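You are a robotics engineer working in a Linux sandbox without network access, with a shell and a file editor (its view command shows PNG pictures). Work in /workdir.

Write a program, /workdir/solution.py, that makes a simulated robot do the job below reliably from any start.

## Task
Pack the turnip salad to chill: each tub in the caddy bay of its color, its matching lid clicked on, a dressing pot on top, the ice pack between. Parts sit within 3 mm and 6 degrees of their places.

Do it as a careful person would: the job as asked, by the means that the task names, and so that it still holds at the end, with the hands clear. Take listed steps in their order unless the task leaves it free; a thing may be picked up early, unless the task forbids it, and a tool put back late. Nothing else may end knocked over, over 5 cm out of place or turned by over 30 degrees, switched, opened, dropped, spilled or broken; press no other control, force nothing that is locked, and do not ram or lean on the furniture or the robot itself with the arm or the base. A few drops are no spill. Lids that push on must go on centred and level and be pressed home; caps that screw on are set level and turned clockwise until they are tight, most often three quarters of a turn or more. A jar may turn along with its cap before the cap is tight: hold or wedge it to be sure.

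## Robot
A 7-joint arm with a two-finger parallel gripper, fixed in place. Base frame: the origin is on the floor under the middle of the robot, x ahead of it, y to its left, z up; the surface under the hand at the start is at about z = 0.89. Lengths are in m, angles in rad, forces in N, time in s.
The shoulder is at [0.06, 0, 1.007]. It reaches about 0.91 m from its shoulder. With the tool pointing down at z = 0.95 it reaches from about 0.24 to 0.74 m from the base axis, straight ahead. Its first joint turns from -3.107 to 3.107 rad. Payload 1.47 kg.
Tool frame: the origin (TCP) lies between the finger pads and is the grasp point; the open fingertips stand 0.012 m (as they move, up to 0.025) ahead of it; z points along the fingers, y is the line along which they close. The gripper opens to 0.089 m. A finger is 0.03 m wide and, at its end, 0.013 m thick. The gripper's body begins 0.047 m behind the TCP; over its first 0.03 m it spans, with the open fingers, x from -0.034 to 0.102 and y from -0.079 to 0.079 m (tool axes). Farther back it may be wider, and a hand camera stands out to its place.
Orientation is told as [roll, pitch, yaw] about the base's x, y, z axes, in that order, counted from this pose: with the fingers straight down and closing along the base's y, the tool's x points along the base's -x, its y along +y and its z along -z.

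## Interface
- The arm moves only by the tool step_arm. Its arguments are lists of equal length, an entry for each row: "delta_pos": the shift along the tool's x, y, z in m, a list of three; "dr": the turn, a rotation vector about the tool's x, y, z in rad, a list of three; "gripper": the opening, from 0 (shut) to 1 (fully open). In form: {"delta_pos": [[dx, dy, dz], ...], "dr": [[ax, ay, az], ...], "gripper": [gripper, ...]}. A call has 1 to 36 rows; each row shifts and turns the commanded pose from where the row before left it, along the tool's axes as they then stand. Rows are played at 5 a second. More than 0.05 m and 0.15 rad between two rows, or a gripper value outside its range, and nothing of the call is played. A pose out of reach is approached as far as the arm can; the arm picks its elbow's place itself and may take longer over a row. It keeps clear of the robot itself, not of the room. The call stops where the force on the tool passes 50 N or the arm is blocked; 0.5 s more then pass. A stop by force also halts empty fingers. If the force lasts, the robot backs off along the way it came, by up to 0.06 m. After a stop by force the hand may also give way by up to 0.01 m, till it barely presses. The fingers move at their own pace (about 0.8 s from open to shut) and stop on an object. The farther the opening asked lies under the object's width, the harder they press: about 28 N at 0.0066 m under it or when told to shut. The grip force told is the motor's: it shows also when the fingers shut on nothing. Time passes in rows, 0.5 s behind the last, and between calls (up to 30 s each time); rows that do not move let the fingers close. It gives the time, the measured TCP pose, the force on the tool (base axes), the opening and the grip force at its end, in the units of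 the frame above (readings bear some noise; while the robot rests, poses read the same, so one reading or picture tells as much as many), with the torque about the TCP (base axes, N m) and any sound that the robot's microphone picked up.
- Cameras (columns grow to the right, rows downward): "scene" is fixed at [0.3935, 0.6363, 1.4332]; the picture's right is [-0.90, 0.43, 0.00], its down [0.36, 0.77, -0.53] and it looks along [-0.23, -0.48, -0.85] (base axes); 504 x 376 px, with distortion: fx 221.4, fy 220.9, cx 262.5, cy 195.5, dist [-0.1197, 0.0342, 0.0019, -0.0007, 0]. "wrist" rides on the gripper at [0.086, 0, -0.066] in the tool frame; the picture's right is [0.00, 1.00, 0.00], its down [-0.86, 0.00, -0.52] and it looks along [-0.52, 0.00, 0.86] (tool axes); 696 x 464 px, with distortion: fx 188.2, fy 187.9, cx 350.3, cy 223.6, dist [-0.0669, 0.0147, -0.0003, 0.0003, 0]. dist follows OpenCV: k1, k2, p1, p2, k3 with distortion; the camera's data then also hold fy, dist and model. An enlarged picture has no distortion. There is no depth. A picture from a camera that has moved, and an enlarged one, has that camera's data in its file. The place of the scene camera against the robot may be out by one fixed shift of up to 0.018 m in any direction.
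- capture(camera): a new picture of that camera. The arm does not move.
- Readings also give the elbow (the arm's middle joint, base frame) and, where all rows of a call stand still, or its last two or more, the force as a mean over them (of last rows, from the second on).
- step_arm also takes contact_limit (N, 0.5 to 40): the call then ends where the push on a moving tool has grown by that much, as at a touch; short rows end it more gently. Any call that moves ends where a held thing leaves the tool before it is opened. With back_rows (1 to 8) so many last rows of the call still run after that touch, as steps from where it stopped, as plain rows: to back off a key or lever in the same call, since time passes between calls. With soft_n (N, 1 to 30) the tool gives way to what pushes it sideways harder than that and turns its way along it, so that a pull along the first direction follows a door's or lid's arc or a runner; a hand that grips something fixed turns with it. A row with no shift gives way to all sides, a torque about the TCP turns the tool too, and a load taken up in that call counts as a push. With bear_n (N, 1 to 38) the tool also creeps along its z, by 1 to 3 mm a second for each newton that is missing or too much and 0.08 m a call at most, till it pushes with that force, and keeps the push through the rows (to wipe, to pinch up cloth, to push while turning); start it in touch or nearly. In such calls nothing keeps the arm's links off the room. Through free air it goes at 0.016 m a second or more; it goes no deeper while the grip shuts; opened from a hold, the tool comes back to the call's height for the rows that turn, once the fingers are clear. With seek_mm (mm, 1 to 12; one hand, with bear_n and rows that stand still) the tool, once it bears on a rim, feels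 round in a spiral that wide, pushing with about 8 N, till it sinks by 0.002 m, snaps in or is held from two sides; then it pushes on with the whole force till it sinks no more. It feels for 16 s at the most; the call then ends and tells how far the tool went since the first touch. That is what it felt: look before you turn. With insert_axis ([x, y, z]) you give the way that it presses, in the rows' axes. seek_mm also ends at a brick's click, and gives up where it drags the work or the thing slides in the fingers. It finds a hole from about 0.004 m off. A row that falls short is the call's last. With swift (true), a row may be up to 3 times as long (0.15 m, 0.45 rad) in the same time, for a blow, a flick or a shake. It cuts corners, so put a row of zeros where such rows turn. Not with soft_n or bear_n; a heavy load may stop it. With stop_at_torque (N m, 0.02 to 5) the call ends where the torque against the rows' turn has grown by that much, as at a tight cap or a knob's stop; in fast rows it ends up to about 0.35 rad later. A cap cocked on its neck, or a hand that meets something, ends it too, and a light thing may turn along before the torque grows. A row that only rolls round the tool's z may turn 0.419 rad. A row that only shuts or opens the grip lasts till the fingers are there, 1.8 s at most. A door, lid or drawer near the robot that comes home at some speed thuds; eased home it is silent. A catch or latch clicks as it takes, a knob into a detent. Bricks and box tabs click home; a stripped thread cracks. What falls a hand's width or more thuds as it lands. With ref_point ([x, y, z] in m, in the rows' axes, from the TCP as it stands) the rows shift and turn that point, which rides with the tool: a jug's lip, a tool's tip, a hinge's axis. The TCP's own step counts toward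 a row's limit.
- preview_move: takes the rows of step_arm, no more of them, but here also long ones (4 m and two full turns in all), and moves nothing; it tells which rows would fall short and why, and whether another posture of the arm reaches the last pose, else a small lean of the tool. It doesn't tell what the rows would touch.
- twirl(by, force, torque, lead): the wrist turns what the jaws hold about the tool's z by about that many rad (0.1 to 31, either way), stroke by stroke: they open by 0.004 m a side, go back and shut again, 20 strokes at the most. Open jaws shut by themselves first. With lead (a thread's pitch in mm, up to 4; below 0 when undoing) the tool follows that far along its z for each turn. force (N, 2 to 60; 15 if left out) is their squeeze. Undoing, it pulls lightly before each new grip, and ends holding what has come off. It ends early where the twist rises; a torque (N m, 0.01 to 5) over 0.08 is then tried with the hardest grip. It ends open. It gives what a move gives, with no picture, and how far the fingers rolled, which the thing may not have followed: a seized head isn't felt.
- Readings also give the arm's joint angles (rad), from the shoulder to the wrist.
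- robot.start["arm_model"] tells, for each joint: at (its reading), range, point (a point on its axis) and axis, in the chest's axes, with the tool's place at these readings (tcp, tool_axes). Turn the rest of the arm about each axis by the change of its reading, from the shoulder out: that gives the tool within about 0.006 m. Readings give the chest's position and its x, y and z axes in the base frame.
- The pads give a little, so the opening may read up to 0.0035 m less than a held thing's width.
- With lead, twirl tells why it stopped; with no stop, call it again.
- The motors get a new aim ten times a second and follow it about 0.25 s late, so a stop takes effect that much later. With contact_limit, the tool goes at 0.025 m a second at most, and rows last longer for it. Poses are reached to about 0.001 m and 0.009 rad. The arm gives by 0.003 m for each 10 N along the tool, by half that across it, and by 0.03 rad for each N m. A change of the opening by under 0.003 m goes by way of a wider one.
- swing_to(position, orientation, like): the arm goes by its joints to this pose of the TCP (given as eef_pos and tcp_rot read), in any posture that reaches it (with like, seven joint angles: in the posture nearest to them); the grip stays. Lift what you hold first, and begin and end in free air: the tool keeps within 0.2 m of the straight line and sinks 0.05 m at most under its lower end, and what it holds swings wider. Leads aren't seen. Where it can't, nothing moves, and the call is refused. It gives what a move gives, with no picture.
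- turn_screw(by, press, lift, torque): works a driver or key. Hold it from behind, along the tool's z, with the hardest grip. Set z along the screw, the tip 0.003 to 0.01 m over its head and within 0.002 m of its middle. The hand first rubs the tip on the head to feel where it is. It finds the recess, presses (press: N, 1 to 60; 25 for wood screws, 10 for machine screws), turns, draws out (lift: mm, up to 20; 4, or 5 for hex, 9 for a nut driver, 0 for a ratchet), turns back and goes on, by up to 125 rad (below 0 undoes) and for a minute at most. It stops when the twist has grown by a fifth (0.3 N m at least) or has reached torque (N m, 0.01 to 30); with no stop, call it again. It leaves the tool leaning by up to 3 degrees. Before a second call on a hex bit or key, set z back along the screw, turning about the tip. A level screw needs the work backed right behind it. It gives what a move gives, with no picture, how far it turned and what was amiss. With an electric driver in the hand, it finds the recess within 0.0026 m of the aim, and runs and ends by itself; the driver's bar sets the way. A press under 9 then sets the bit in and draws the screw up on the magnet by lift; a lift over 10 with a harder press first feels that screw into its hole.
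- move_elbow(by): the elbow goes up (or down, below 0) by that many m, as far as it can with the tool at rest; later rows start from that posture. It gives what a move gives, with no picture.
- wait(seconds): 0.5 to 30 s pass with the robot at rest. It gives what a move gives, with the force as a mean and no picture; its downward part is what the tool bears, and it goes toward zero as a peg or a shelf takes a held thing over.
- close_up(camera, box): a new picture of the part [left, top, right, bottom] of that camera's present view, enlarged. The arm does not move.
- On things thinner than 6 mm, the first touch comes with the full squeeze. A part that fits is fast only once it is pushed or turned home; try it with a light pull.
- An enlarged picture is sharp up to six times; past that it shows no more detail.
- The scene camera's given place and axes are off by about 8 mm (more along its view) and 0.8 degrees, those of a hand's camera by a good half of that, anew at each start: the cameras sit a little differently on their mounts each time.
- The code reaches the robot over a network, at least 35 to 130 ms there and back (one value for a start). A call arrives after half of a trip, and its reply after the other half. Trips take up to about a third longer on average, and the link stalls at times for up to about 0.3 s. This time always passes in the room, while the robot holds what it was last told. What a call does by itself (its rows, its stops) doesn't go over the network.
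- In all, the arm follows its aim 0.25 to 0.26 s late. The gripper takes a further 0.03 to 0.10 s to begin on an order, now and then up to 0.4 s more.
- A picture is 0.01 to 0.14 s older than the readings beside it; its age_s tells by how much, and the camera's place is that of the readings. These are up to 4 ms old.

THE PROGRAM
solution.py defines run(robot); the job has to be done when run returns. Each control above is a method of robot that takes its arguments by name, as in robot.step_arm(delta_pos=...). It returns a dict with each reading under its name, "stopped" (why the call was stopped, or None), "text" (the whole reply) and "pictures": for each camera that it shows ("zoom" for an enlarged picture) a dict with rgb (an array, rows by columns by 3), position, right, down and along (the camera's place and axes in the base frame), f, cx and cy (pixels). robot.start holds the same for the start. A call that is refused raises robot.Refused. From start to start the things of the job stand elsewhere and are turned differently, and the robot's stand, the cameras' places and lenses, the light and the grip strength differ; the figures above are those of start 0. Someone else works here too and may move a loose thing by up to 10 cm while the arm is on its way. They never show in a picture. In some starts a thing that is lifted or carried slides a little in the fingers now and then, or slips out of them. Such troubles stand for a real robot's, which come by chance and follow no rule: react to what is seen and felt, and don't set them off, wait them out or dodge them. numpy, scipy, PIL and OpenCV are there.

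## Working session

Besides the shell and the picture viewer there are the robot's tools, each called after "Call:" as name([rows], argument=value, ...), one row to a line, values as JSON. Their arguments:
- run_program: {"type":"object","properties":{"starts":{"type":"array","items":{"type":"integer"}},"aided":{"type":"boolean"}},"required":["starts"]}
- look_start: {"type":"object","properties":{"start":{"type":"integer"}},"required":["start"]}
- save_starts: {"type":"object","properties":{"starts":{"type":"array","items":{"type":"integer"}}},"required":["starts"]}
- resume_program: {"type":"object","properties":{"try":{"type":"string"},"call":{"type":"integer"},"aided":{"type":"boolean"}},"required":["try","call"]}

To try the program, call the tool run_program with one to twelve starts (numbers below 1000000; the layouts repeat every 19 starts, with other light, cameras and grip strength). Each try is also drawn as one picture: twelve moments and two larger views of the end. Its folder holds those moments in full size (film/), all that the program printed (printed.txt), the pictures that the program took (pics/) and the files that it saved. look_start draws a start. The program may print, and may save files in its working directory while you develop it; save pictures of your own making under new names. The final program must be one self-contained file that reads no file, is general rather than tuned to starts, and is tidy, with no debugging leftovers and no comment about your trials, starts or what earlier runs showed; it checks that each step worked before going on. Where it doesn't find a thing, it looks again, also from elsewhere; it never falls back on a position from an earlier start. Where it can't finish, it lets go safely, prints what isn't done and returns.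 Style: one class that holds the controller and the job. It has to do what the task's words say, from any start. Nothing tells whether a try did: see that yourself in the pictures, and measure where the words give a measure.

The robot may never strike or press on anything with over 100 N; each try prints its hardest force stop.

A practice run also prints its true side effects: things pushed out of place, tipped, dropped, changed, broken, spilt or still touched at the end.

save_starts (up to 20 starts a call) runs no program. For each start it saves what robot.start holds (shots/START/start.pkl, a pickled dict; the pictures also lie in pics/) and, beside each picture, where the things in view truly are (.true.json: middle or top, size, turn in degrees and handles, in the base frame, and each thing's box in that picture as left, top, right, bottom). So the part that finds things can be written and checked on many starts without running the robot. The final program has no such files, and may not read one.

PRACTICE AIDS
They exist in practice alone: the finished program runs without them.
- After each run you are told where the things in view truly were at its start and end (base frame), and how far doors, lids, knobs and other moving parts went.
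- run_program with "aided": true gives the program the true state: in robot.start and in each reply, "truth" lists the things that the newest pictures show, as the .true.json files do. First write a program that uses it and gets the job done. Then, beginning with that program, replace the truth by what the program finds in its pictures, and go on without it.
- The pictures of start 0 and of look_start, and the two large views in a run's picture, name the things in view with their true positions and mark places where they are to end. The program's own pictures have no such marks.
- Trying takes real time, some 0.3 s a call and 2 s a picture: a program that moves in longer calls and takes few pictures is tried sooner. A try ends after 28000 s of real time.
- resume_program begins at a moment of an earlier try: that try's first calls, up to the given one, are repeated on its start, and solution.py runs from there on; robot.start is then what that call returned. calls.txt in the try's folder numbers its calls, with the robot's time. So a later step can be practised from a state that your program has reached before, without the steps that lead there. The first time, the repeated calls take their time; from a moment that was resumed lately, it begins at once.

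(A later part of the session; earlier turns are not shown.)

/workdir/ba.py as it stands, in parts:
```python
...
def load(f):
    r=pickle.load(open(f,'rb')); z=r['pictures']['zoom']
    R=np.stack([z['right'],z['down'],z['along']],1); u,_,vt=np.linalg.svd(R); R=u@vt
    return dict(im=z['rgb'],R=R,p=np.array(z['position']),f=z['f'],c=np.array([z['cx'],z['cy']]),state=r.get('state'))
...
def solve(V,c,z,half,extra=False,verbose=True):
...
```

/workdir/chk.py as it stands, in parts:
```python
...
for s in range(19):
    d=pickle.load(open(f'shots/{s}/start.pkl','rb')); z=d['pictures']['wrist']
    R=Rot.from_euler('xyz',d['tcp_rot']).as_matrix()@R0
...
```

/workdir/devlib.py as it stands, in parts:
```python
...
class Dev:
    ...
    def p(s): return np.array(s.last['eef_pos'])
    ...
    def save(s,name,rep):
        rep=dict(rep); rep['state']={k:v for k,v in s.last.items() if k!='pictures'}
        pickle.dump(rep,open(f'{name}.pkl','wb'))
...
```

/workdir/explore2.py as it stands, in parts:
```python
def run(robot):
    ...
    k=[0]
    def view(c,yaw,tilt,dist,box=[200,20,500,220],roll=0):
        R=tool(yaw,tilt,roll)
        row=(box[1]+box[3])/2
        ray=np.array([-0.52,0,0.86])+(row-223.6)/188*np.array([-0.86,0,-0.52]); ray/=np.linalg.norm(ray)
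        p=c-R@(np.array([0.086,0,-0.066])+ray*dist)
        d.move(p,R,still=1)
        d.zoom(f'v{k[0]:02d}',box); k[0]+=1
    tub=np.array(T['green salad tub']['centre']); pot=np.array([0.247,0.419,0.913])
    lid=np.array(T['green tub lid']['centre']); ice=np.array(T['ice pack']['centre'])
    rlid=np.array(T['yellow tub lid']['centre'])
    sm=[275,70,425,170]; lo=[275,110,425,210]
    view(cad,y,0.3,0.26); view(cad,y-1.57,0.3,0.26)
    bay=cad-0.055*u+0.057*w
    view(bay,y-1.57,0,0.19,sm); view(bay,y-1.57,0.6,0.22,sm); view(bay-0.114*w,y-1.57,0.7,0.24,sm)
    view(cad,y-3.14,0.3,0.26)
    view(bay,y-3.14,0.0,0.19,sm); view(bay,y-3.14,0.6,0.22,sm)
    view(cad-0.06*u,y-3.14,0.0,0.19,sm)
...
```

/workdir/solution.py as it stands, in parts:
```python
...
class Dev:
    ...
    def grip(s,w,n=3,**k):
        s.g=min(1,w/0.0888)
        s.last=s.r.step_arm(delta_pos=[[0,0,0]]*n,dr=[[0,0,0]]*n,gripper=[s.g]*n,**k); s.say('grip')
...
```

View /workdir/v/a.png

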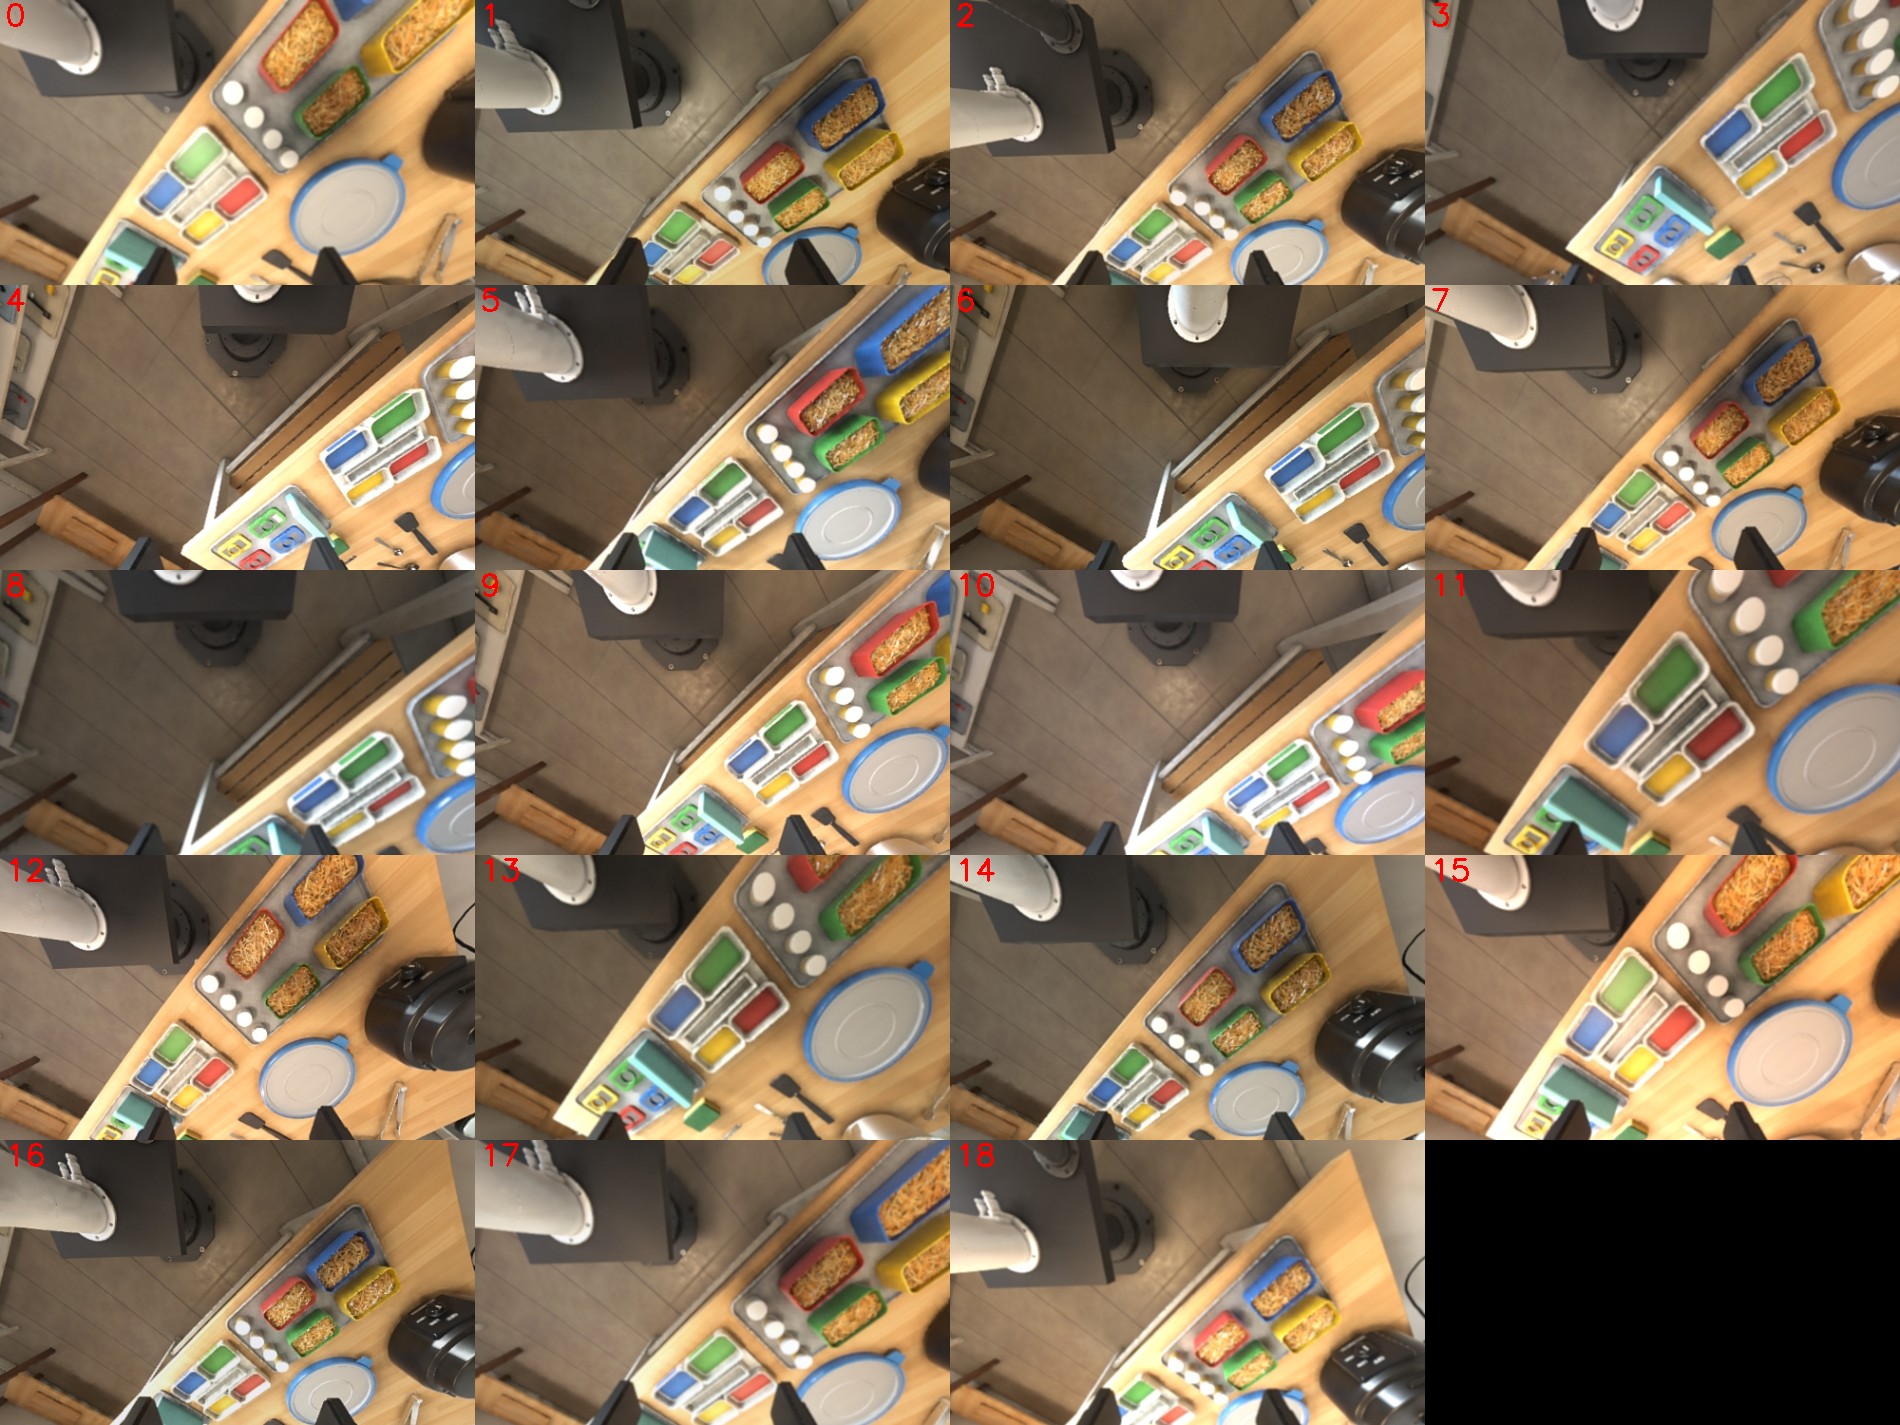

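```bash
mkdir -p /workdir/src; cd /workdir; cat > src/a_model.py <<'E'
"""Packs the salad caddy: tubs into their bays, lids on, dressing pots on top, ice pack between.

Every part is found with the hand camera (colour templates, then a fit of its outline), and the
camera's mount is calibrated on the caddy's bays first. Lengths are in m, poses are 4x4 matrices,
and a part's origin is the middle of its foot.
"""
import itertools
from collections import namedtuple
from functools import lru_cache
from types import SimpleNamespace

import cv2
import numpy as np
from scipy.ndimage import gaussian_filter1d
from scipy.optimize import least_squares
from scipy.spatial.transform import Rotation

# A prism with a rounded-rectangle section: half length, half width, corner radius, z range.
Prism = namedtuple("Prism", "a b r low high")
# An outline that is a colour edge while the view leans (outward / upward) between lo and hi.
# side is 1 where the part's colour lies inside of it, -1 where it lies outside.
Outline = namedtuple("Outline", "a b r z side lo hi")

INF = np.inf
COLOURS = ("red", "yellow", "green", "blue")
COUNTER = 0.89       # rough height of the counter; the calibration measures it
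TRAY_FLOOR = 0.004   # above the counter
BAY_FLOOR = 0.0092   # above the counter
LID_SEAT = 0.044     # foot of a clicked lid above the foot of its tub
LID_DECK = 0.0106    # flat top of a lid above its foot

SOLIDS = {
    "bay": [Prism(0.0545, 0.0335, 0.016, -BAY_FLOOR, 0.022)],
    "tub": [Prism(0.05, 0.028, 0.012, 0, 0.052)],
    "lid": [Prism(0.053, 0.031, 0.015, 0, LID_DECK), Prism(0.0195, 0.0195, 0.0195, LID_DECK, 0.0207)],
    "pot": [Prism(0.0155, 0.0155, 0.0155, 0, 0.038)],
    "ice": [Prism(0.08, 0.011, 0.004, 0, 0.086)],
}
OUTLINES = {
    "bay": [Outline(0.0468, 0.0248, 0.0102, 0, 1, -INF, 0.22)],
    "tub": [Outline(0.05, 0.028, 0.0124, 0.051, 1, -INF, 0.05),
            Outline(0.0475, 0.0255, 0.011, 0.001, 1, 0.15, INF)],
    "lid": [Outline(0.0529, 0.031, 0.0151, 0.0098, 1, -INF, 0.02),
            Outline(0.041, 0.019, 0.0032, LID_DECK, -1, -INF, INF),
            Outline(0.0529, 0.031, 0.0151, 0.0003, 1, 0.1, INF)],
    "pot": [Outline(0.0154, 0.0154, 0.0154, 0.0374, 1, -INF, INF),
            Outline(0.0155, 0.0155, 0.0155, 0.029, 1, 0.4, INF),
            Outline(0.014, 0.014, 0.014, 0.001, 1, 0.5, INF)],
    "ice": [Outline(0.0797, 0.0108, 0.004, 0.0835, 1, -INF, 0.02),
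            Outline(0.0797, 0.0108, 0.004, 0.0025, 1, 0.05, INF)],
}
# Hue range (degrees), least saturation, and a linear RGB mix that is high for each colour.
PAINTS = {
    "red": ((-25, 14), 0.30, (1.0, -1.6, 0.6)),
    "yellow": ((39, 68), 0.52, (-0.4, 1.4, -1.0)),
    "green": ((72, 148), 0.20, (-0.7, 1.0, -0.3)),
    "blue": ((198, 255), 0.17, (-0.5, -0.5, 1.0)),
    "mint": ((140, 194), 0.08, (-1.0, 0.6, 0.4)),
    "salad": ((16, 52), 0.30, None),
}


# ---------------------------------------------------------------- geometry

def pose(position=(0, 0, 0), yaw=0.0, pitch=0.0, roll=0.0):
    matrix = np.eye(4)
    matrix[:3, :3] = Rotation.from_euler("xyz", [roll, pitch, yaw]).as_matrix()
    matrix[:3, 3] = position
    return matrix


def nudged(matrix, step):
    """The pose shifted by step[:3] and turned by step[3:], both in its own axes."""
    change = np.eye(4)
    change[:3, :3] = Rotation.from_rotvec(step[3:]).as_matrix()
    change[:3, 3] = step[:3]
    return matrix @ change


def raised(matrix, height):
    return pose((0, 0, height)) @ matrix


def apply(matrix, points):
    return points @ matrix[:3, :3].T + matrix[:3, 3]


def unapply(matrix, points):
    return (points - matrix[:3, 3]) @ matrix[:3, :3]


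def yaw_of(matrix):
    return np.arctan2(matrix[1, 0], matrix[0, 0])


def tilt_of(matrix):
    return np.arccos(np.clip(matrix[2, 2], -1, 1))


def apart(first, second):
    """Horizontal distance of two poses."""
    return np.linalg.norm(first[:2, 3] - second[:2, 3])


def wrap(angle, period=2 * np.pi):
    return (angle + period / 2) % period - period / 2


def unit(vectors):
    return vectors / np.linalg.norm(vectors, axis=-1, keepdims=True)


def outside(shape, x, y):
    """Signed distance from the rounded rectangle of a prism or outline."""
    dx, dy = np.abs(x) - shape.a + shape.r, np.abs(y) - shape.b + shape.r
    return np.hypot(np.maximum(dx, 0), np.maximum(dy, 0)) + np.minimum(np.maximum(dx, dy), 0) - shape.r


def clearance(prism, points):
    """Signed distance of points (in the prism's frame) from the prism."""
    z = points[..., 2]
    return np.maximum(outside(prism, points[..., 0], points[..., 1]), np.maximum(prism.low - z, z - prism.high))


@lru_cache(maxsize=None)
def loop(a, b, r, z, spacing):
    """Points round a rounded rectangle, with their outward normals."""
    def spread(length):
        count = int(np.ceil(length / spacing))
        return (np.arange(count) + 0.5) / max(count, 1) * 2 - 1

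    rows = []
    for sign in (1, -1):
        rows += [(t * (a - r), sign * b, z, 0, sign, 0) for t in spread(2 * (a - r))]
        rows += [(sign * a, t * (b - r), z, sign, 0, 0) for t in spread(2 * (b - r))]
    for sx, sy in itertools.product((1, -1), repeat=2):
        for t in (spread(np.pi / 2 * r) + 1) * np.pi / 4:
            nx, ny = sx * np.cos(t), sy * np.sin(t)
            rows.append((sx * (a - r) + r * nx, sy * (b - r) + r * ny, z, nx, ny, 0))
    rows = np.array(rows, float)
    return rows[:, :3], rows[:, 3:]


def skin(kind):
    """Points on the upper and lower edges of a part."""
    return np.vstack([loop(p.a, p.b, p.r, z, 0.012)[0] for p in SOLIDS[kind] for z in (p.low, p.high)])


# ---------------------------------------------------------------- pictures

def camera_pose(picture):
    matrix = pose(picture["position"])
    axes = np.stack([picture["right"], picture["down"], picture["along"]], axis=1)
    matrix[:3, :3] = Rotation.from_matrix(axes).as_matrix()
    return matrix


def make_view(picture, camera):
    return SimpleNamespace(
        rgb=np.asarray(picture["rgb"], np.float32), camera=camera, blockers=[],
        focal=np.array([picture["f"], picture.get("fy", picture["f"])]),
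        centre=np.array([picture["cx"], picture["cy"]]), dist=picture.get("dist", np.zeros(5)))


def project(view, points):
    """Pixels of points in the base frame; far outside the picture for those behind the camera."""
    local = unapply(view.camera, points)
    depth = np.maximum(local[..., 2], 1e-4)
    x, y = local[..., 0] / depth, local[..., 1] / depth
    r2 = np.minimum(x * x + y * y, 25)
    k1, k2, p1, p2, k3 = view.dist
    radial = 1 + r2 * (k1 + r2 * (k2 + r2 * k3))
    u = x * radial + 2 * p1 * x * y + p2 * (r2 + 2 * x * x)
    v = y * radial + 2 * p2 * x * y + p1 * (r2 + 2 * y * y)
    return np.where(r2[..., None] < 25, np.stack([u, v], axis=-1) * view.focal + view.centre, -1e4)


def sample(view, points):
    """Colours at a two-dimensional array of points; black outside the picture."""
    return cv2.remap(view.rgb, project(view, points).astype(np.float32), None, cv2.INTER_LINEAR)


def in_sight(view, points, own=()):
    """Which points lie in the picture and behind none of the view's blockers or of own prisms."""
    pixels = project(view, points)
    height, width = view.rgb.shape[:2]
    seen = np.all((pixels > 4) & (pixels < [width - 5, height - 5]), axis=1)
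    share = np.linspace(0.12, 1, 40)[:, None, None] ** 2
    rays = points + share * (view.camera[:3, 3] - points)
    for place, prism in itertools.chain(view.blockers, own):
        seen &= clearance(prism, unapply(place, rays)).min(axis=0) > 0.001
    return seen


def ramp(value, low, high):
    return np.clip((value - low) / (high - low), 0, 1)


def painted(rgb, colour):
    """How well each pixel has the colour, from 0 to 1."""
    hue, saturation, value = cv2.split(cv2.cvtColor(rgb, cv2.COLOR_RGB2HSV))
    if colour == "white":
        return ramp(-saturation, -0.36, -0.24) * ramp(value, 70, 120)
    (low, high), least, _ = PAINTS[colour]
    off = np.abs(wrap(hue - (low + high) / 2, 360)) - (high - low) / 2
    return ramp(-off, -3, 3) * ramp(saturation, least - 0.06, least + 0.06) * ramp(value, 15, 35)


def spot(view, kind, colour, centre, radius, foot, most=3):
    """Rough poses, with scores and the best first, of parts that stand at this height near centre."""
    cell = 0.001 if kind == "pot" else 0.002
    edge = OUTLINES[kind][0]
    half = int((edge.a + 0.008) / cell)
    steps = np.arange(-int(radius / cell) - half, int(radius / cell) + half + 1) * cell
    x, y = np.meshgrid(centre[0] + steps, centre[1] + steps)
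    rgb = sample(view, np.stack([x, y, np.full_like(x, foot + edge.z)], axis=-1))
    paint = painted(rgb, colour).astype(np.float32)
    mass = cv2.blur(paint, (2 * half, 2 * half)) > 0.03
    if not mass.any():
        return []
    left, top, width, height = cv2.boundingRect(mass.astype(np.uint8))
    crop = np.s_[top:top + height, left:left + width]
    x, y, rgb, paint = x[crop], y[crop], rgb[crop], paint[crop]
    filling = painted(rgb, "salad").astype(np.float32) if kind == "tub" else None
    kx, ky = np.meshgrid(np.arange(-half, half + 1) * cell, np.arange(-half, half + 1) * cell)

    def mean(image, region):
        return cv2.filter2D(image, -1, (region / region.sum()).astype(np.float32), borderType=cv2.BORDER_CONSTANT)

    best, best_yaw = np.zeros(x.shape), np.zeros(x.shape)
    for yaw in [0] if kind == "pot" else np.arange(0, np.pi, np.pi / 24):
        out = outside(edge, kx * np.cos(yaw) + ky * np.sin(yaw), ky * np.cos(yaw) - kx * np.sin(yaw))
        around = (out > 0.002) & (out < 0.007)
        if kind == "tub":
            score = mean(paint, (out < 0) & (out > -0.004)) * mean(filling * (1 - paint), out < -0.012)
            score *= 1 - 0.5 * mean(paint, around)
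        elif kind == "lid":
            window = (out < -0.015) & (np.abs(np.hypot(kx, ky) - 0.018) > 0.005)
            score = mean(paint, (out < -0.001) & (out > -0.011)) ** 2 * (1 - mean(paint, window))
            score *= 1 - mean(paint, around)
        elif kind == "pot":
            score = mean(paint, out < -0.002) ** 2 * disc_score(rgb, kx, ky, out, mean)
        else:
            score = mean(paint, out < -0.001) * (1 - mean(paint, around))
        better = score > best
        best[better], best_yaw[better] = score[better], yaw
    found = []
    while len(found) < most and best.max() > 0.2:
        at = np.unravel_index(best.argmax(), best.shape)
        found.append((best[at], pose((x[at], y[at], foot), best_yaw[at])))
        best[np.hypot(x - x[at], y - y[at]) < 0.025] = 0
    return found


def disc_score(rgb, kx, ky, out, mean):
    """How well each pixel is the middle of an even disc whose edge is a step in brightness."""
    grey = cv2.GaussianBlur(rgb[..., 2], (0, 0), 0.8)
    gx, gy = cv2.Sobel(grey, -1, 1, 0) / 8, cv2.Sobel(grey, -1, 0, 1) / 8
    size = np.hypot(gx, gy) + 3
    band = np.abs(out) < 0.001
    weight = band / band.sum() / np.maximum(np.hypot(kx, ky), 1e-6)
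    inward = -sum(cv2.filter2D(g / size, -1, (k * weight).astype(np.float32)) for g, k in ((gx, kx), (gy, ky)))
    return np.maximum(inward, 0) * (1 - mean(1 - 3 / size, out < -0.005))


def find_edges(view, kind, colour, place, reach):
    """Looks for the part's colour edges within reach of where this pose puts them.

    Gives, for each outline point in sight: the point (part's frame), the direction across the line
    of sight in which it was sought, where the edge was met (base frame), and whether there was one.
    """
    eye = view.camera[:3, 3]
    own_points, normals, sides = [], [], []
    for edge in OUTLINES[kind]:
        points, outward = loop(edge.a, edge.b, edge.r, edge.z, 0.0015 if kind == "pot" else 0.0025)
        to_eye = unapply(place, eye) - points
        lean = np.sum(to_eye * outward, axis=1) / np.maximum(to_eye[:, 2], 1e-6)
        keep = (lean > edge.lo) & (lean < edge.hi)
        own_points.append(points[keep])
        normals.append(outward[keep] * edge.side)
    own_points, normals = np.vstack(own_points), np.vstack(normals) @ place[:3, :3].T
    points = apply(place, own_points)
    keep = in_sight(view, points, [(place, prism) for prism in SOLIDS[kind][1:]])
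    own_points, normals, points = own_points[keep], normals[keep], points[keep]
    if len(points) < 12:
        return None
    along = np.cross(place[:3, 2], normals)
    across = unit(np.cross(along, eye - points))
    across *= np.sign(np.sum(across * normals, axis=1, keepdims=True))
    pixel = np.median(unapply(view.camera, points)[:, 2]) / view.focal[0]
    blur = max(0.00025, 0.9 * pixel, reach / 12)
    step = blur / 2
    offsets = np.arange(-int(reach / step) - 8, int(reach / step) + 9) * step
    lines = points[:, None] + offsets[:, None] * across[:, None]
    profile = sum(sample(view, lines + shift * along[:, None]) for shift in (-0.0006, 0, 0.0006)) / 3
    slope = gaussian_filter1d(profile, 2, axis=1, order=1) * 5
    if colour == "white":
        strength = np.linalg.norm(slope, axis=-1)
        merit = np.minimum(strength, 15 + 0.2 * strength)
    else:
        strength = -slope @ PAINTS[colour][2]
        paint = painted(profile, colour)
        merit = strength * np.roll(paint, 6, axis=1) * (1 - 0.8 * np.roll(paint, -6, axis=1))
    peak = (strength >= np.roll(strength, 1, axis=1)) & (strength > np.roll(strength, -1, axis=1))
    merit = merit * peak * (np.abs(offsets) <= reach)
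    rows = np.arange(len(points))
    at = np.clip((merit * np.exp(-(offsets / reach) ** 2)).argmax(axis=1), 1, len(offsets) - 2)
    before, middle, after = (strength[rows, at + k] for k in (-1, 0, 1))
    fraction = np.clip(0.5 * (before - after) / np.minimum(before - 2 * middle + after, -1e-6), -0.5, 0.5)
    met = points + (offsets[at] + fraction * step)[:, None] * across
    return SimpleNamespace(points=own_points, across=across, met=met, found=merit[rows, at] > 6, pixel=pixel)


def misfit(edges, place):
    return np.sum((apply(place, edges.points) - edges.met) * edges.across, axis=1)


def fit(view, kind, colour, guess, doubt, reach=0.006):
    """Fits a part's pose to its edges. doubt is the spread of the guess along and about its own axes.

    Gives the pose, the share of the outline in sight that fits, and the horizontal uncertainty.
    """
    place, total = guess, np.zeros(6)
    prior = np.diag(1 / np.square(doubt))
    for width in (reach, 0.6 * reach, 0.002, 0.0012, 0.0012):
        edges = find_edges(view, kind, colour, place, width)
        if edges is None:
            return SimpleNamespace(pose=guess, score=0.0, spread=INF)
        for scale in (width / 2, width / 4, width / 6, width / 6):
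            error = misfit(edges, place)
            across = edges.across @ place[:3, :3]
            jacobian = np.hstack([across, np.cross(edges.points, across)])
            weight = edges.found / (1 + (error / scale) ** 2) ** 2 / 0.0005 ** 2
            information = jacobian.T @ (jacobian * weight[:, None]) + prior
            step = -np.linalg.solve(information, jacobian.T @ (weight * error) + prior @ total)
            place, total = nudged(place, step), total + step
    fits = edges.found & (np.abs(misfit(edges, place)) < max(0.0005, 0.7 * edges.pixel))
    spread = np.sqrt(np.linalg.eigvalsh(np.linalg.inv(information)[:2, :2]).max())
    return SimpleNamespace(pose=place, score=fits.mean(), spread=spread)
E
cat > t_spot.py <<'E'
import sys,pickle,json,time
exec(open('src/a_model.py').read())
cam=sys.argv[1]
for s in range(19):
    d=pickle.load(open(f'shots/{s}/start.pkl','rb')); pic=d['pictures'][cam]
    T=json.load(open(f'shots/{s}/pics/000_scene.true.json'))['things']
    v=make_view(pic,camera_pose(pic)); t0=time.time(); out=[]
    cad=[t for t in T if 'caddy' in t['name']][0]; C=pose(cad['centre'],np.radians(cad['yaw']))
    def rep(kind,col,truths,foot,most=3):
        c=spot(v,kind,col,(0.4,0.3),0.55,foot,most)
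        o=''
        for sc,P in c:
            e=min([np.linalg.norm(P[:2,3]-np.array(t[:2])) for t in truths]+[9])
            o+=f'{sc*10:.0f}' + ('' if e<0.03 else '!')
        out.append(f'{col[0]}:{o:5s}')
    for c,(a,b) in zip(COLOURS,[(-1,1),(1,1),(-1,-1),(1,-1)]): rep('bay',c,[apply(C,np.array([a*.0545,b*.058,0]))],0.899)
    out.append('|T')
    for c in COLOURS: rep('tub',c,[t['centre'] for t in T if t['name']==c+' salad tub'],0.894)
    out.append('|L')
    for c in COLOURS: rep('lid',c,[t['centre'] for t in T if t['name']==c+' tub lid'],0.894)
    rep('ice','mint',[t['centre'] for t in T if t['name']=='ice pack'],0.894)
    rep('pot','white',[t['centre'] for t in T if 'pot' in t['name']],0.894,6)
    print(f'{s:2d}',' '.join(out),round(time.time()-t0,1))
E
python3 t_spot.py scene
```

```text
 0 r:96!6! y:8!55! g:96!6! b:8!6!5! |T r:43!2  y:5!5!3! g:33!3! b:43!3! |L r:2!    y:5!    g:      b:3!22! m:6!5!5! w:77664!4! 21.8
 1 r:5!5!4! y:96!6  g:107!6 b:64!4! |T r:2!    y:5!4!4 g:3!3!2! b:3!3!3! |L r:632!  y:73    g:52    b:932!  m:766   w:77775!4! 22.2
 2 r:865!  y:96!5  g:106!6 b:1066! |T r:53!3! y:74!3! g:53!3! b:53!3! |L r:63!2  y:      g:732!  b:832!  m:655!  w:88884!4! 19.8
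 3 r:106!6! y:965!  g:96!6  b:966!  |T r:22!   y:32!2! g:2!2!2! b:3!3!3! |L r:32    y:      g:      b:      m:6!55! w:88884!4! 19.5
 4 r:5!5!5! y:966!  g:106!6! b:96!6  |T r:422!  y:4!32! g:43!3! b:32!2! |L r:5!2   y:      g:3!2!  b:4!22! m:6!5!4 w:88875!4! 18.5
 5 r:966   y:966!  g:1066  b:96!6  |T r:42!2  y:622!  g:52!2! b:3!3!3 |L r:83    y:2!    g:832!  b:3     m:5!55! w:77775!4! 19.1
 6 r:965!  y:96!5  g:106!6! b:96!6  |T r:      y:3!32! g:2!2!2! b:3!3!3! |L r:42!   y:      g:3     b:      m:5!55! w:88884!4! 11.4
 7 r:76!5! y:966!  g:96!6! b:96!5  |T r:32!   y:4!3!2! g:3!3!2! b:43!3! |L r:4     y:5     g:2     b:32!   m:866   w:87774!4! 17.4
 8 r:106!6 y:865!  g:106!6 b:96!6! |T r:5     y:733!  g:833!  b:53!3! |L r:42!   y:3!    g:2     b:      m:5!55! w:88884!4! 20.6
 9 r:4!4!4! y:33!3! g:106!6 b:1066! |T r:432   y:54!2! g:42!2! b:53!3! |L r:522!  y:      g:42!   b:43!2  m:6!55  w:88875!4! 20.9
10 r:966!  y:6!4!4 g:96!6! b:96!6! |T r:3     y:42!2  g:432!  b:3!3!3! |L r:3!2   y:      g:2!    b:      m:6!55! w:77775!4! 18.6
11 r:1066! y:106!6 g:1066! b:1066! |T r:43!3! y:54!3  g:43!3! b:43!3! |L r:522!  y:      g:43!2! b:43    m:5!55! w:77774!4! 15.4
12 r:96!6  y:965   g:106!6 b:97!5! |T r:43!2! y:54!3  g:43!2! b:43!3! |L r:3     y:32!   g:2     b:32    m:6!65! w:87774!4! 16.6
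13 r:106!6 y:966!  g:106!6 b:96!6  |T r:432!  y:4!33! g:433!  b:43!3  |L r:52!   y:      g:32!   b:42!   m:55!5! w:77774!4! 18.7
14 r:966!  y:865!  g:866!  b:965   |T r:532   y:63!2! g:53!2! b:63!3! |L r:32!   y:      g:      b:      m:6!5!5 w:87774!4! 17.4
15 r:855!  y:855   g:96!6  b:966   |T r:433!  y:8!3!3! g:43!3! b:33!3! |L r:42    y:2!    g:522!  b:532!  m:655   w:77764!4! 16.7
16 r:86!5! y:1066! g:106!6! b:96!6  |T r:432!  y:4!42! g:43!2! b:43!3! |L r:3!2   y:      g:2     b:3     m:5!5!5 w:87774!4! 16.9
17 r:65!5! y:96!6  g:96!6  b:86!5! |T r:53!   y:5!2!2! g:3!3!2 b:3!3!3! |L r:632!  y:      g:722!  b:632!  m:665   w:77664!4! 17.3
18 r:106!6 y:96!6  g:976!  b:106!6! |T r:      y:73!3! g:53!3! b:33!3! |L r:52!   y:      g:3     b:2     m:55!5  w:88885!4! 16.2
```

```bash
cd /workdir; python3 - <<'E'
s=open('src/a_model.py').read()
a=s.index('def spot('); b=s.index('def find_edges(')
new='''def spot(view, kind, colour, centre, radius, foot, most=3):
    """Rough poses, with scores and the best first, of parts that stand at this height near centre."""
    cell = 0.001 if kind == "pot" else 0.002
    edge = OUTLINES[kind][0]
    border = int((np.hypot(edge.a, edge.b) + 0.01) / cell)
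    steps = np.arange(-int(radius / cell) - border, int(radius / cell) + border + 1) * cell
    x, y = np.meshgrid(centre[0] + steps, centre[1] + steps)
    rgb = sample(view, np.stack([x, y, np.full_like(x, foot + edge.z)], axis=-1))
    paint = painted(rgb, colour).astype(np.float32)
    side = int(2 * edge.a / cell) if kind != "pot" else int(edge.a / cell)
    likely = cv2.blur(paint, (side, side)) > {"tub": 0.04, "pot": 0.7}.get(kind, 0.08)
    stride = 1 if kind == "pot" else 2
    rows, columns = np.nonzero(likely[border:-border:stride, border:-border:stride])
    at = (rows * stride + border) * len(steps) + columns * stride + border
    if not len(at):
        return []

    def values(image, points, yaw=0.0):
        offsets = np.rint(apply(pose(yaw=yaw), points) / cell).astype(int)
        return image.ravel()[at[:, None] + offsets[:, 1] * len(steps) + offsets[:, 0]]

    def band(inset, spacing=0.008):
        return loop(edge.a - inset, edge.b - inset, max(edge.r - inset, 0.001), 0, spacing)[0]

    yaws = np.arange(0, np.pi, np.pi / 24)
    if kind == "pot":
        yaws = np.zeros(1)
        grey = cv2.GaussianBlur(rgb[..., 2], (0, 0), 0.8)
        gx, gy = cv2.Sobel(grey, -1, 1, 0) / 8, cv2.Sobel(grey, -1, 0, 1) / 8
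        size = np.hypot(gx, gy) + 3
        rim, outward = loop(edge.a, edge.b, edge.r, 0, 0.004)
        step = values(gx / size, rim) * outward[:, 0] + values(gy / size, rim) * outward[:, 1]
        even = values(paint * 3 / size, np.vstack([band(0.005), band(0.011)])).mean(axis=1)
        scores = [np.abs(step).mean(axis=1) * np.sqrt(even)]
    elif kind == "tub":
        rim = cv2.dilate(paint, np.ones((3, 3)))
        salad = painted(rgb, "salad") * (1 - paint)
        scores = [values(rim, band(0.002), yaw).mean(axis=1) ** 2 * values(salad, band(0.016), yaw).mean(axis=1)
                  * (1 - 0.5 * values(paint, band(-0.006), yaw).mean(axis=1)) for yaw in yaws]
    elif kind == "lid":
        window = band(0.019)[np.abs(band(0.019)[:, 0]) > 0.024]
        clear = (1 - paint) * (1 - 0.5 * painted(rgb, "salad"))
        scores = [values(paint, band(0.006), yaw).mean(axis=1) ** 2 * values(clear, window, yaw).mean(axis=1)
                  * (1 - values(paint, band(-0.005), yaw).mean(axis=1)) for yaw in yaws]
    else:
        inside = np.vstack([band(0.004), band(0.8 * edge.b)])
        scores = [values(paint, inside, yaw).mean(axis=1) * (1 - values(paint, band(-0.005), yaw).mean(axis=1))
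                  for yaw in yaws]
    best, best_yaw = np.max(scores, axis=0), yaws[np.argmax(scores, axis=0)]
    x, y = x.ravel()[at], y.ravel()[at]
    found = []
    while len(found) < most and best.max() > 0.15:
        i = best.argmax()
        found.append((best[i], pose((x[i], y[i], foot), best_yaw[i])))
        best[np.hypot(x - x[i], y - y[i]) < 0.025] = 0
    return found


'''
s=s[:a]+new+s[b:]
s=s.replace('"red": ((-25, 14), 0.30,','"red": ((-25, 15), 0.27,')
open('src/a_model.py','w').write(s)
E
cat > src/b_hand.py <<'E'


# ---------------------------------------------------------------- the hand and the arm

FULL_OPENING = 0.0888
DOWN = np.diag([-1.0, 1.0, -1.0, 1.0])   # the tool's axes at zero roll, pitch and yaw
WRIST_BACK, WRIST_ASIDE = 0.2468, 0.076  # from the TCP to the wrist's bend
STRETCH = 0.634                          # the farthest that bend is taken from the shoulder
TWIST = 2.5                              # the farthest the last joint is turned from its middle
# Per part: width between the pads, opening to come down with, opening to let go with.
JAWS = {"tub": (0.056, 0.072, 0.066), "lid": (0.038, 0.054, 0.047),
        "pot": (0.031, 0.045, 0.04), "ice": (0.022, 0.04, 0.031)}
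# Per part: how far above its seat it enters the bay, tub, ring or slot.
ENTRY = {"tub": 0.022, "lid": 0.009, "pot": 0.011, "ice": 0.022}


def fingertip(opening):
    """How far the fingertips stand ahead of the TCP; they swing on 55 mm links."""
    return np.sqrt(0.055 ** 2 - (opening / 2 - 0.0089) ** 2) - 0.03


def hand_boxes(opening):
    """The hand as (centre, prism) in the tool's frame; the camera's housing comes last."""
    tip = fingertip(opening)
    boxes = []
    for sign in (1, -1):
        boxes.append(((0, sign * (opening / 2 + 0.0065), 0), Prism(0.0155, 0.0065, 0.001, tip - 0.04, tip)))
        boxes.append(((0, sign * (opening / 2 + 0.019), 0), Prism(0.0155, 0.016, 0.001, tip - 0.08, tip - 0.04)))
    return boxes + [((0, 0, 0), Prism(0.036, 0.055, 0.01, -0.16, -0.047)),
                    ((-0.055, 0, 0), Prism(0.021, 0.03, 0.001, -0.16, -0.08)),
                    ((0.086, 0, 0), Prism(0.018, 0.022, 0.001, -0.09, -0.047))]


@lru_cache(maxsize=None)
def hand_skin(opening):
    return np.vstack([loop(p.a, p.b, p.r, z, 0.012)[0] + centre for centre, p in hand_boxes(opening)
                      for z in np.linspace(p.low, p.high, 4)])


def tool_angles(tool):
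    """Yaw, pitch and roll of a tool pose, as the robot counts them."""
    return Rotation.from_matrix((tool @ DOWN)[:3, :3]).as_euler("xyz")[::-1]


def grasps(kind):
    """Tool poses in the part's frame that hold it, each with its cost."""
    tip = fingertip(JAWS[kind][0])
    yaws = np.arange(0, 2 * np.pi, np.pi / 12 if kind in ("lid", "pot") else np.pi)
    for yaw, pitch in itertools.product(yaws, np.arange(-0.3, 0.71, 0.1)):
        lean = abs(pitch) + 1e-9
        if kind == "lid":
            # The pads' lower corners pass the ring's middle just above the deck.
            corner = min(0.015 * np.cos(lean), 0.003 / np.tan(lean))
            ahead = np.sign(pitch) * (corner - 0.015 * np.cos(lean))
            height = LID_DECK + 0.0012 + 0.015 * np.sin(lean)
        else:
            lowest, pinch = {"tub": (0.0265, 0.05), "pot": (0.016, 0.033), "ice": (0.06, 0.074)}[kind]
            height = lowest + 0.015 * np.sin(lean)
            ahead = -(pinch - height) * np.tan(pitch)
        tips = pose(yaw=yaw) @ pose((ahead, 0, height), pitch=pitch) @ DOWN
        askew = 0.3 * abs(wrap(yaw, np.pi)) if kind == "lid" else 0
        yield 4 * lean + (0.5 if pitch < -0.01 else 0) + askew, nudged(tips, (0, 0, -tip, 0, 0, 0))
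E
cat > src/c_job.py <<'E'


# ---------------------------------------------------------------- controller and job

LOOSE = (0.01, 0.01, 0.01, 0.15, 0.15, 0.2)     # doubt about a part that may lie any way
LEVEL = (0.01, 0.01, 1e-5, 1e-4, 1e-4, 0.2)     # doubt about a part that stands on a known floor


class SaladPacker:
    """Moves the arm, keeps track of the parts and packs them. A step that fails raises RuntimeError."""

    def __init__(self, robot):
        self.robot = robot
        self.read(robot.start)
        self.opening = FULL_OPENING
        model = robot.start["arm_model"]
        self.shoulder = np.add(robot.start["chest position"], model["point"][1])
        self.lens = robot.start["pictures"]["wrist"]
        self.mount = np.linalg.inv(self.tool) @ camera_pose(self.lens)
        self.counter = COUNTER
        self.bays = {c: self.new_part("bay", c, f"{c} bay") for c in COLOURS}
        self.tubs = {c: self.new_part("tub", c, f"{c} tub", self.bays[c]) for c in COLOURS}
        self.lids = {c: self.new_part("lid", c, f"{c} lid", self.tubs[c]) for c in COLOURS}
        self.pots = {c: self.new_part("pot", "white", f"pot for the {c} lid", self.lids[c]) for c in COLOURS}
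        self.ice = self.new_part("ice", "mint", "ice pack")
        self.loose = [*self.tubs.values(), *self.lids.values(), *self.pots.values(), self.ice]
        self.parts = [*self.bays.values(), *self.loose]
        self.held = None
        self.grip = None   # the held part's pose in the tool's frame

    @staticmethod
    def new_part(kind, colour, name, base=None):
        return SimpleNamespace(kind=kind, colour=colour, name=name, base=base, pose=None, packed=False)

    # ------------------------------------------------------------ motion

    def read(self, reply):
        self.reply = reply
        self.tool = pose(reply["eef_pos"], *reply["tcp_rot"][::-1]) @ DOWN

    def play(self, shifts, turns, **options):
        """Plays rows; tells whether they all ran. Raises if the held part has gone."""
        gripper = float(np.clip(self.opening / FULL_OPENING, 0, 1))
        for first in range(0, len(shifts), 36):
            rows = slice(first, first + 36)
            self.read(self.robot.step_arm(
                delta_pos=np.asarray(shifts[rows]).tolist(), dr=np.asarray(turns[rows]).tolist(),
                gripper=[gripper] * len(shifts[rows]), **options))
            if self.held and self.reply["width"] < JAWS[self.held.kind][0] - 0.008:
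                self.lose()
            if self.reply["stopped"] or "out of reach" in self.reply["text"]:
                return False
        return True

    def lose(self):
        part, self.held = self.held, None
        below = apply(self.tool, self.grip[:3, 3])
        part.pose = pose((below[0], below[1], self.counter + TRAY_FLOOR), yaw_of(self.tool @ self.grip))
        raise RuntimeError(f"the {part.name} slipped out of the fingers")

    def twist(self, tool):
        """About where the last joint stands for this pose."""
        out = apply(tool, np.array([0, 0, -WRIST_BACK])) - self.shoulder
        return wrap(np.arctan2(out[1], out[0]) - tool_angles(tool)[0] - np.pi)

    def stretch(self, tool):
        out = apply(tool, np.array([0, 0, -WRIST_BACK])) - self.shoulder
        axial = out @ tool[:3, 2]
        return np.hypot(axial, np.linalg.norm(out - axial * tool[:3, 2]) - WRIST_ASIDE)

    def reachable(self, tool):
        return 0.26 < self.stretch(tool) < STRETCH and abs(self.twist(tool)) < TWIST

    def between(self, start, end, shares):
        """Poses on the straight line, turning the way that keeps the last joint off its stop."""
        first, last = tool_angles(start), tool_angles(end)
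        twist = self.twist(start)
        if start is self.tool:
            twist = self.reply["joint angles"][6] + wrap(twist - self.reply["joint angles"][6])
        about = twist - self.twist(end)
        last[0] = first[0] + about + wrap(last[0] - first[0] - about)
        shift = end[:3, 3] - start[:3, 3]
        return [pose(start[:3, 3] + s * shift, *(first + s * (last - first))) @ DOWN for s in shares]

    def glide(self, *waypoints, pace=0.04, **options):
        """Moves through the poses with a pause at each; tells whether nothing stopped it."""
        shifts, turns, start = [], [], self.tool
        for end in waypoints:
            legs = end if isinstance(end, list) else [end]
            for leg in legs:
                probes = self.between(start, leg, np.linspace(0, 1, 9))
                turn = sum(Rotation.from_matrix(a[:3, :3].T @ b[:3, :3]).magnitude()
                           for a, b in zip(probes, probes[1:]))
                count = int(max(np.linalg.norm(leg[:3, 3] - start[:3, 3]) / pace, turn / 0.14)) + 1
                poses = self.between(start, leg, np.linspace(0, 1, count + 1))
                for a, b in zip(poses, poses[1:]):
                    shifts.append(unapply(a, b[:3, 3]))
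                    turns.append(Rotation.from_matrix(a[:3, :3].T @ b[:3, :3]).as_rotvec())
                start = leg
            shifts.append(np.zeros(3))
            turns.append(np.zeros(3))
        return self.play(shifts, turns, **options)

    def shift(self, step, **options):
        """Shifts the commanded pose by a step in the base's axes, without turning."""
        count = int(np.linalg.norm(step) / 0.02) + 1
        return self.play([np.asarray(step) @ self.tool[:3, :3] / count] * count, [np.zeros(3)] * count, **options)

    def trim(self, target, tolerance):
        """Corrects what the joints' friction leaves of the way to the target."""
        for _ in range(7):
            error = target[:3, 3] - self.tool[:3, 3]
            if np.linalg.norm(error[:2]) < tolerance and abs(error[2]) < 0.0007:
                return
            self.shift(0.7 * error)

    def jaws(self, opening):
        self.opening = opening
        self.play([np.zeros(3)] * 3, [np.zeros(3)] * 3)

    # ------------------------------------------------------------ planning

    def headroom(self, points, margin, ignore=()):
        """How far the points may sink till they come within margin of the counter or a known part."""
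        room = points[:, 2].min() - self.counter - margin
        low, high = points[:, :2].min(axis=0) - 0.11, points[:, :2].max(axis=0) + 0.11
        for part in self.parts:
            if part.pose is None or part is self.held or any(part is other for other in ignore):
                continue
            if np.any(part.pose[:2, 3] < low) or np.any(part.pose[:2, 3] > high):
                continue
            local = unapply(part.pose, points)
            for prism in SOLIDS[part.kind]:
                over = outside(prism, local[:, 0], local[:, 1]) < margin
                if over.any():
                    room = min(room, local[over, 2].min() - prism.high - margin)
        return room

    def route(self, start, end, part=None, grip=None):
        """Up, across and down to end, as low as is clear and as high as the arm reaches; or None."""
        body = hand_skin(0.0 if part else round(self.opening, 3))
        if part:
            body = np.vstack([hand_skin(JAWS[part.kind][0]), apply(grip, skin(part.kind))])
        count = int(apart(start, end) / 0.02 + abs(self.twist(start) - self.twist(end)) / 0.2) + 2
        poses = self.between(start, end, np.linspace(0, 1, count))
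        floors, ceilings = [], []
        for tool in poses:
            points = apply(tool, body)
            room = min(self.headroom(points, 0.012, [part]), points[:, 2].min() - self.counter - 0.025)
            floors.append(tool[2, 3] - room)
            lift = next((h for h in np.arange(0.16, -0.16, -0.005) if self.stretch(raised(tool, h)) < STRETCH), -INF)
            ceilings.append(tool[2, 3] + lift)
        if np.any(np.greater(floors, ceilings)):
            return None
        cruise = max(floors)
        if not part and apart(start, end) > 0.12:
            cruise = max(cruise, self.counter + 0.15)
        across = [raised(tool, min(max(cruise, tool[2, 3]), ceiling) - tool[2, 3])
                  for tool, ceiling in zip(poses, ceilings)]
        heights = np.array([tool[2, 3] for tool in across])
        bends = np.flatnonzero(np.abs(np.diff(heights, 2)) > 0.001) + 1
        return [across[0], [across[i] for i in bends] + [across[-1]], end]

    def travel(self, end):
        way = self.route(self.tool, end, self.held, self.grip)
        if way is None:
            raise RuntimeError("found no clear way in reach")
        if way[0][2, 3] - self.tool[2, 3] < 0.002:
            way = way[1:]
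        if way[-2][-1][2, 3] - end[2, 3] < 0.002:
            way = way[:-1]
        if not self.glide(*way, pace=0.03 if self.held else 0.045):
            raise RuntimeError(f"the arm stopped on its way: {self.reply['stopped'] or 'out of reach'}")

    def viewpoint(self, point, height, like=None):
        """A tool pose that has the camera above the point, turned as little as can be from like."""
        like = self.tool if like is None else like
        yaw, pitch, roll = tool_angles(like)
        inward = np.append(unit(self.shoulder[:2] - point[:2]), 0)
        pitches = [pitch] if self.held else [pitch, 0, 0.15, 0.3, 0.45, 0.6]
        body = hand_skin(round(self.reply["width"], 3))
        if self.held:
            body = np.vstack([body, apply(self.grip, skin(self.held.kind))])
        options = itertools.product(np.arange(-12, 12) * np.pi / 12, pitches, np.arange(0, 0.25, 0.02))
        for turn, lean, back in sorted(options, key=lambda o: abs(o[0]) + 2 * abs(o[1] - pitch) + 40 * o[2]):
            tool = pose(yaw=yaw + turn, pitch=lean, roll=roll if self.held else 0) @ DOWN
            tool[:3, 3] = point + (0, 0, height) + back * inward - apply(tool, self.mount[:3, 3])
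            if self.reachable(tool):
                tool = raised(tool, max(0, -self.headroom(apply(tool, body), 0.013)))
                if self.reachable(tool):
                    return tool
        raise RuntimeError("found no place to look from")

    def seat(self, part):
        """The pose that a part has when it is packed."""
        if part.kind == "ice":
            lids = [lid.pose for lid in self.lids.values()]
            middle = np.mean([p[:3, 3] for p in lids], axis=0)
            along = pose(yaw=yaw_of(lids[0]))[:2, 0]
            along = sum((p[:2, 3] - middle[:2]) * np.sign((p[:2, 3] - middle[:2]) @ along) for p in lids)
            return pose(middle - (0, 0, LID_SEAT), np.arctan2(along[1], along[0]))
        return raised(part.base.pose, {"tub": 0, "lid": LID_SEAT, "pot": LID_DECK}[part.kind])

    def plan(self, part):
        """The grasp (in the part's frame) that suits both the part's place and its seat best."""
        _, wide, free = JAWS[part.kind]
        seat = self.seat(part)
        turns = np.arange(0, 2 * np.pi, np.pi / 6 if part.kind == "pot" else np.pi)
        options = []
        for cost, grasp in grasps(part.kind):
            pick = part.pose @ grasp
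            if not self.reachable(raised(pick, 0.025)):
                continue
            for turn in turns:
                drop = seat @ pose(yaw=turn) @ grasp
                if self.reachable(raised(drop, ENTRY[part.kind] + 0.02)):
                    swing = abs(self.twist(pick) - self.twist(self.tool)) + abs(self.twist(drop) - self.twist(pick))
                    options.append((cost + 0.1 * swing + 0.1 * abs(self.twist(pick)), grasp, pick, drop))
        options.sort(key=lambda option: option[0])
        for margin in (0.005, 0.002, 0.0):
            for _, grasp, pick, drop in options:
                if (self.headroom(apply(pick, hand_skin(wide)), margin, [part, part.base]) > 0
                        and self.headroom(apply(drop, hand_skin(free)), min(margin, 0.002), [part, part.base]) > 0
                        and self.route(pick, raised(drop, ENTRY[part.kind] + 0.015), part, np.linalg.inv(grasp))):
                    return grasp
        raise RuntimeError(f"found no free grasp on the {part.name}")

    # ------------------------------------------------------------ seeing

    def picture(self, points):
        """An enlarged picture from the hand camera that shows these points."""
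        camera = self.tool @ self.mount
        whole = make_view(self.lens, camera)
        size = np.array(whole.rgb.shape[1::-1])
        pixels = np.clip(project(whole, points), 0, size - 1)
        low, high = pixels.min(axis=0), pixels.max(axis=0)
        half = size / 2 * np.clip(((high - low) / size).max(), 0.22, 1)
        middle = np.clip((low + high) / 2, half, size - half)
        box = [int(v) for v in (*(middle - half), *(middle + half))]
        view = make_view(self.robot.close_up(camera="wrist", box=box)["pictures"]["zoom"], camera)
        view.tool = self.tool
        view.hand = [(self.tool @ pose(centre), prism) for centre, prism in hand_boxes(self.reply["width"])[:-1]]
        return view

    def picture_of(self, kind, place, margin=0.025):
        points = skin(kind)
        return self.picture(apply(place, points + margin * np.sign(points) * (1, 1, 0)))

    def screen(self, view, part):
        """Notes in the view what may stand between the camera and this part."""
        view.blockers = list(view.hand)
        for other in self.parts:
            place = self.tool @ self.grip if other is self.held else other.pose
            if other is not part and place is not None and not (other.kind == part.kind == "bay"):
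                if other.kind == "bay" and apart(place, part.pose if part.pose is not None else np.eye(4)) < 0.02:
                    continue
                view.blockers += [(place, prism) for prism in SOLIDS[other.kind]]
        return view

    def floors(self, kind):
        """The heights at which a part of this kind can stand."""
        if kind == "bay":
            return [self.counter + BAY_FLOOR]
        stacked = {"lid": [BAY_FLOOR + LID_SEAT], "pot": [BAY_FLOOR + LID_SEAT + LID_DECK]}.get(kind, [])
        return [self.counter + height for height in [TRAY_FLOOR, 0, BAY_FLOOR] + stacked]

    def measure(self, view, part, guess):
        """Fits the part near the guess: level on a floor, unless the picture shows otherwise."""
        self.screen(view, part)
        free = fit(view, part.kind, part.colour, guess, LOOSE)
        floor = min(self.floors(part.kind), key=lambda height: abs(height - free.pose[2, 3]))
        top = apply(free.pose, np.array([0, 0, OUTLINES[part.kind][0].z]))
        level = fit(view, part.kind, part.colour, pose((top[0], top[1], floor), yaw_of(free.pose)), LEVEL, 0.004)
        return level if level.score > free.score - 0.1 else free

    def update(self, view, part):
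        """Measures the part where it was last seen; tells whether it is there."""
        result = self.measure(view, part, part.pose)
        if result.score < 0.6 or result.spread > 0.0006:
            return False
        part.pose = result.pose
        return True

    def discover(self, view, part, centre, radius):
        """Seeks the part round centre in a wide view; tells whether it was found."""
        twins = [p.pose for p in self.parts if p.kind == "pot" and p is not part and p.pose is not None]
        part.pose = None
        floors = self.floors(part.kind)
        best = None
        for floor in floors[:1] + floors[3:]:
            for rough, guess in spot(view, part.kind, part.colour, centre, radius, floor, 8 if part.kind == "pot" else 3):
                if part.kind == "pot" and any(apart(guess, twin) < 0.02 for twin in twins):
                    continue
                result = self.measure(view, part, guess)
                result.merit = result.score + 0.5 * rough
                if result.score > 0.55 and result.spread < 0.001 and (best is None or result.merit > best.merit):
                    best = result
            if best:
                part.pose = best.pose
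                return True
        return False

    def overlook(self, centre):
        """A wide view of the counter round centre."""
        point = np.append(centre[:2], self.counter)
        out = point - self.shoulder
        like = None if self.held else pose(yaw=np.arctan2(out[1], out[0]) + np.pi, pitch=0.45) @ DOWN
        self.travel(self.viewpoint(point, 0.31, like))
        return self.picture(point + 0.21 * loop(1, 1, 1, 0, 0.2)[0])

    def lookouts(self, near):
        """Places on the counter to search, in arcs to either side of near."""
        out = near[:2] - self.shoulder[:2]
        for distance in (0.62, 0.45):
            for turn in (0.75, -0.6, 0.35, -0.25, 1.15, -1.0):
                angle = np.clip(np.arctan2(out[1], out[0]) + turn, -1.2, 1.9)
                yield self.shoulder[:2] + distance * np.array([np.cos(angle), np.sin(angle)])

    def look_at(self, part, like=None):
        """Measures the part from straight above; tells whether it is where it was last seen."""
        top = apply(part.pose, np.array([0, 0, OUTLINES[part.kind][0].z]))
        self.travel(self.viewpoint(top, 0.16, like))
        return self.update(self.picture_of(part.kind, part.pose), part)

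    def locate(self, part, like=None):
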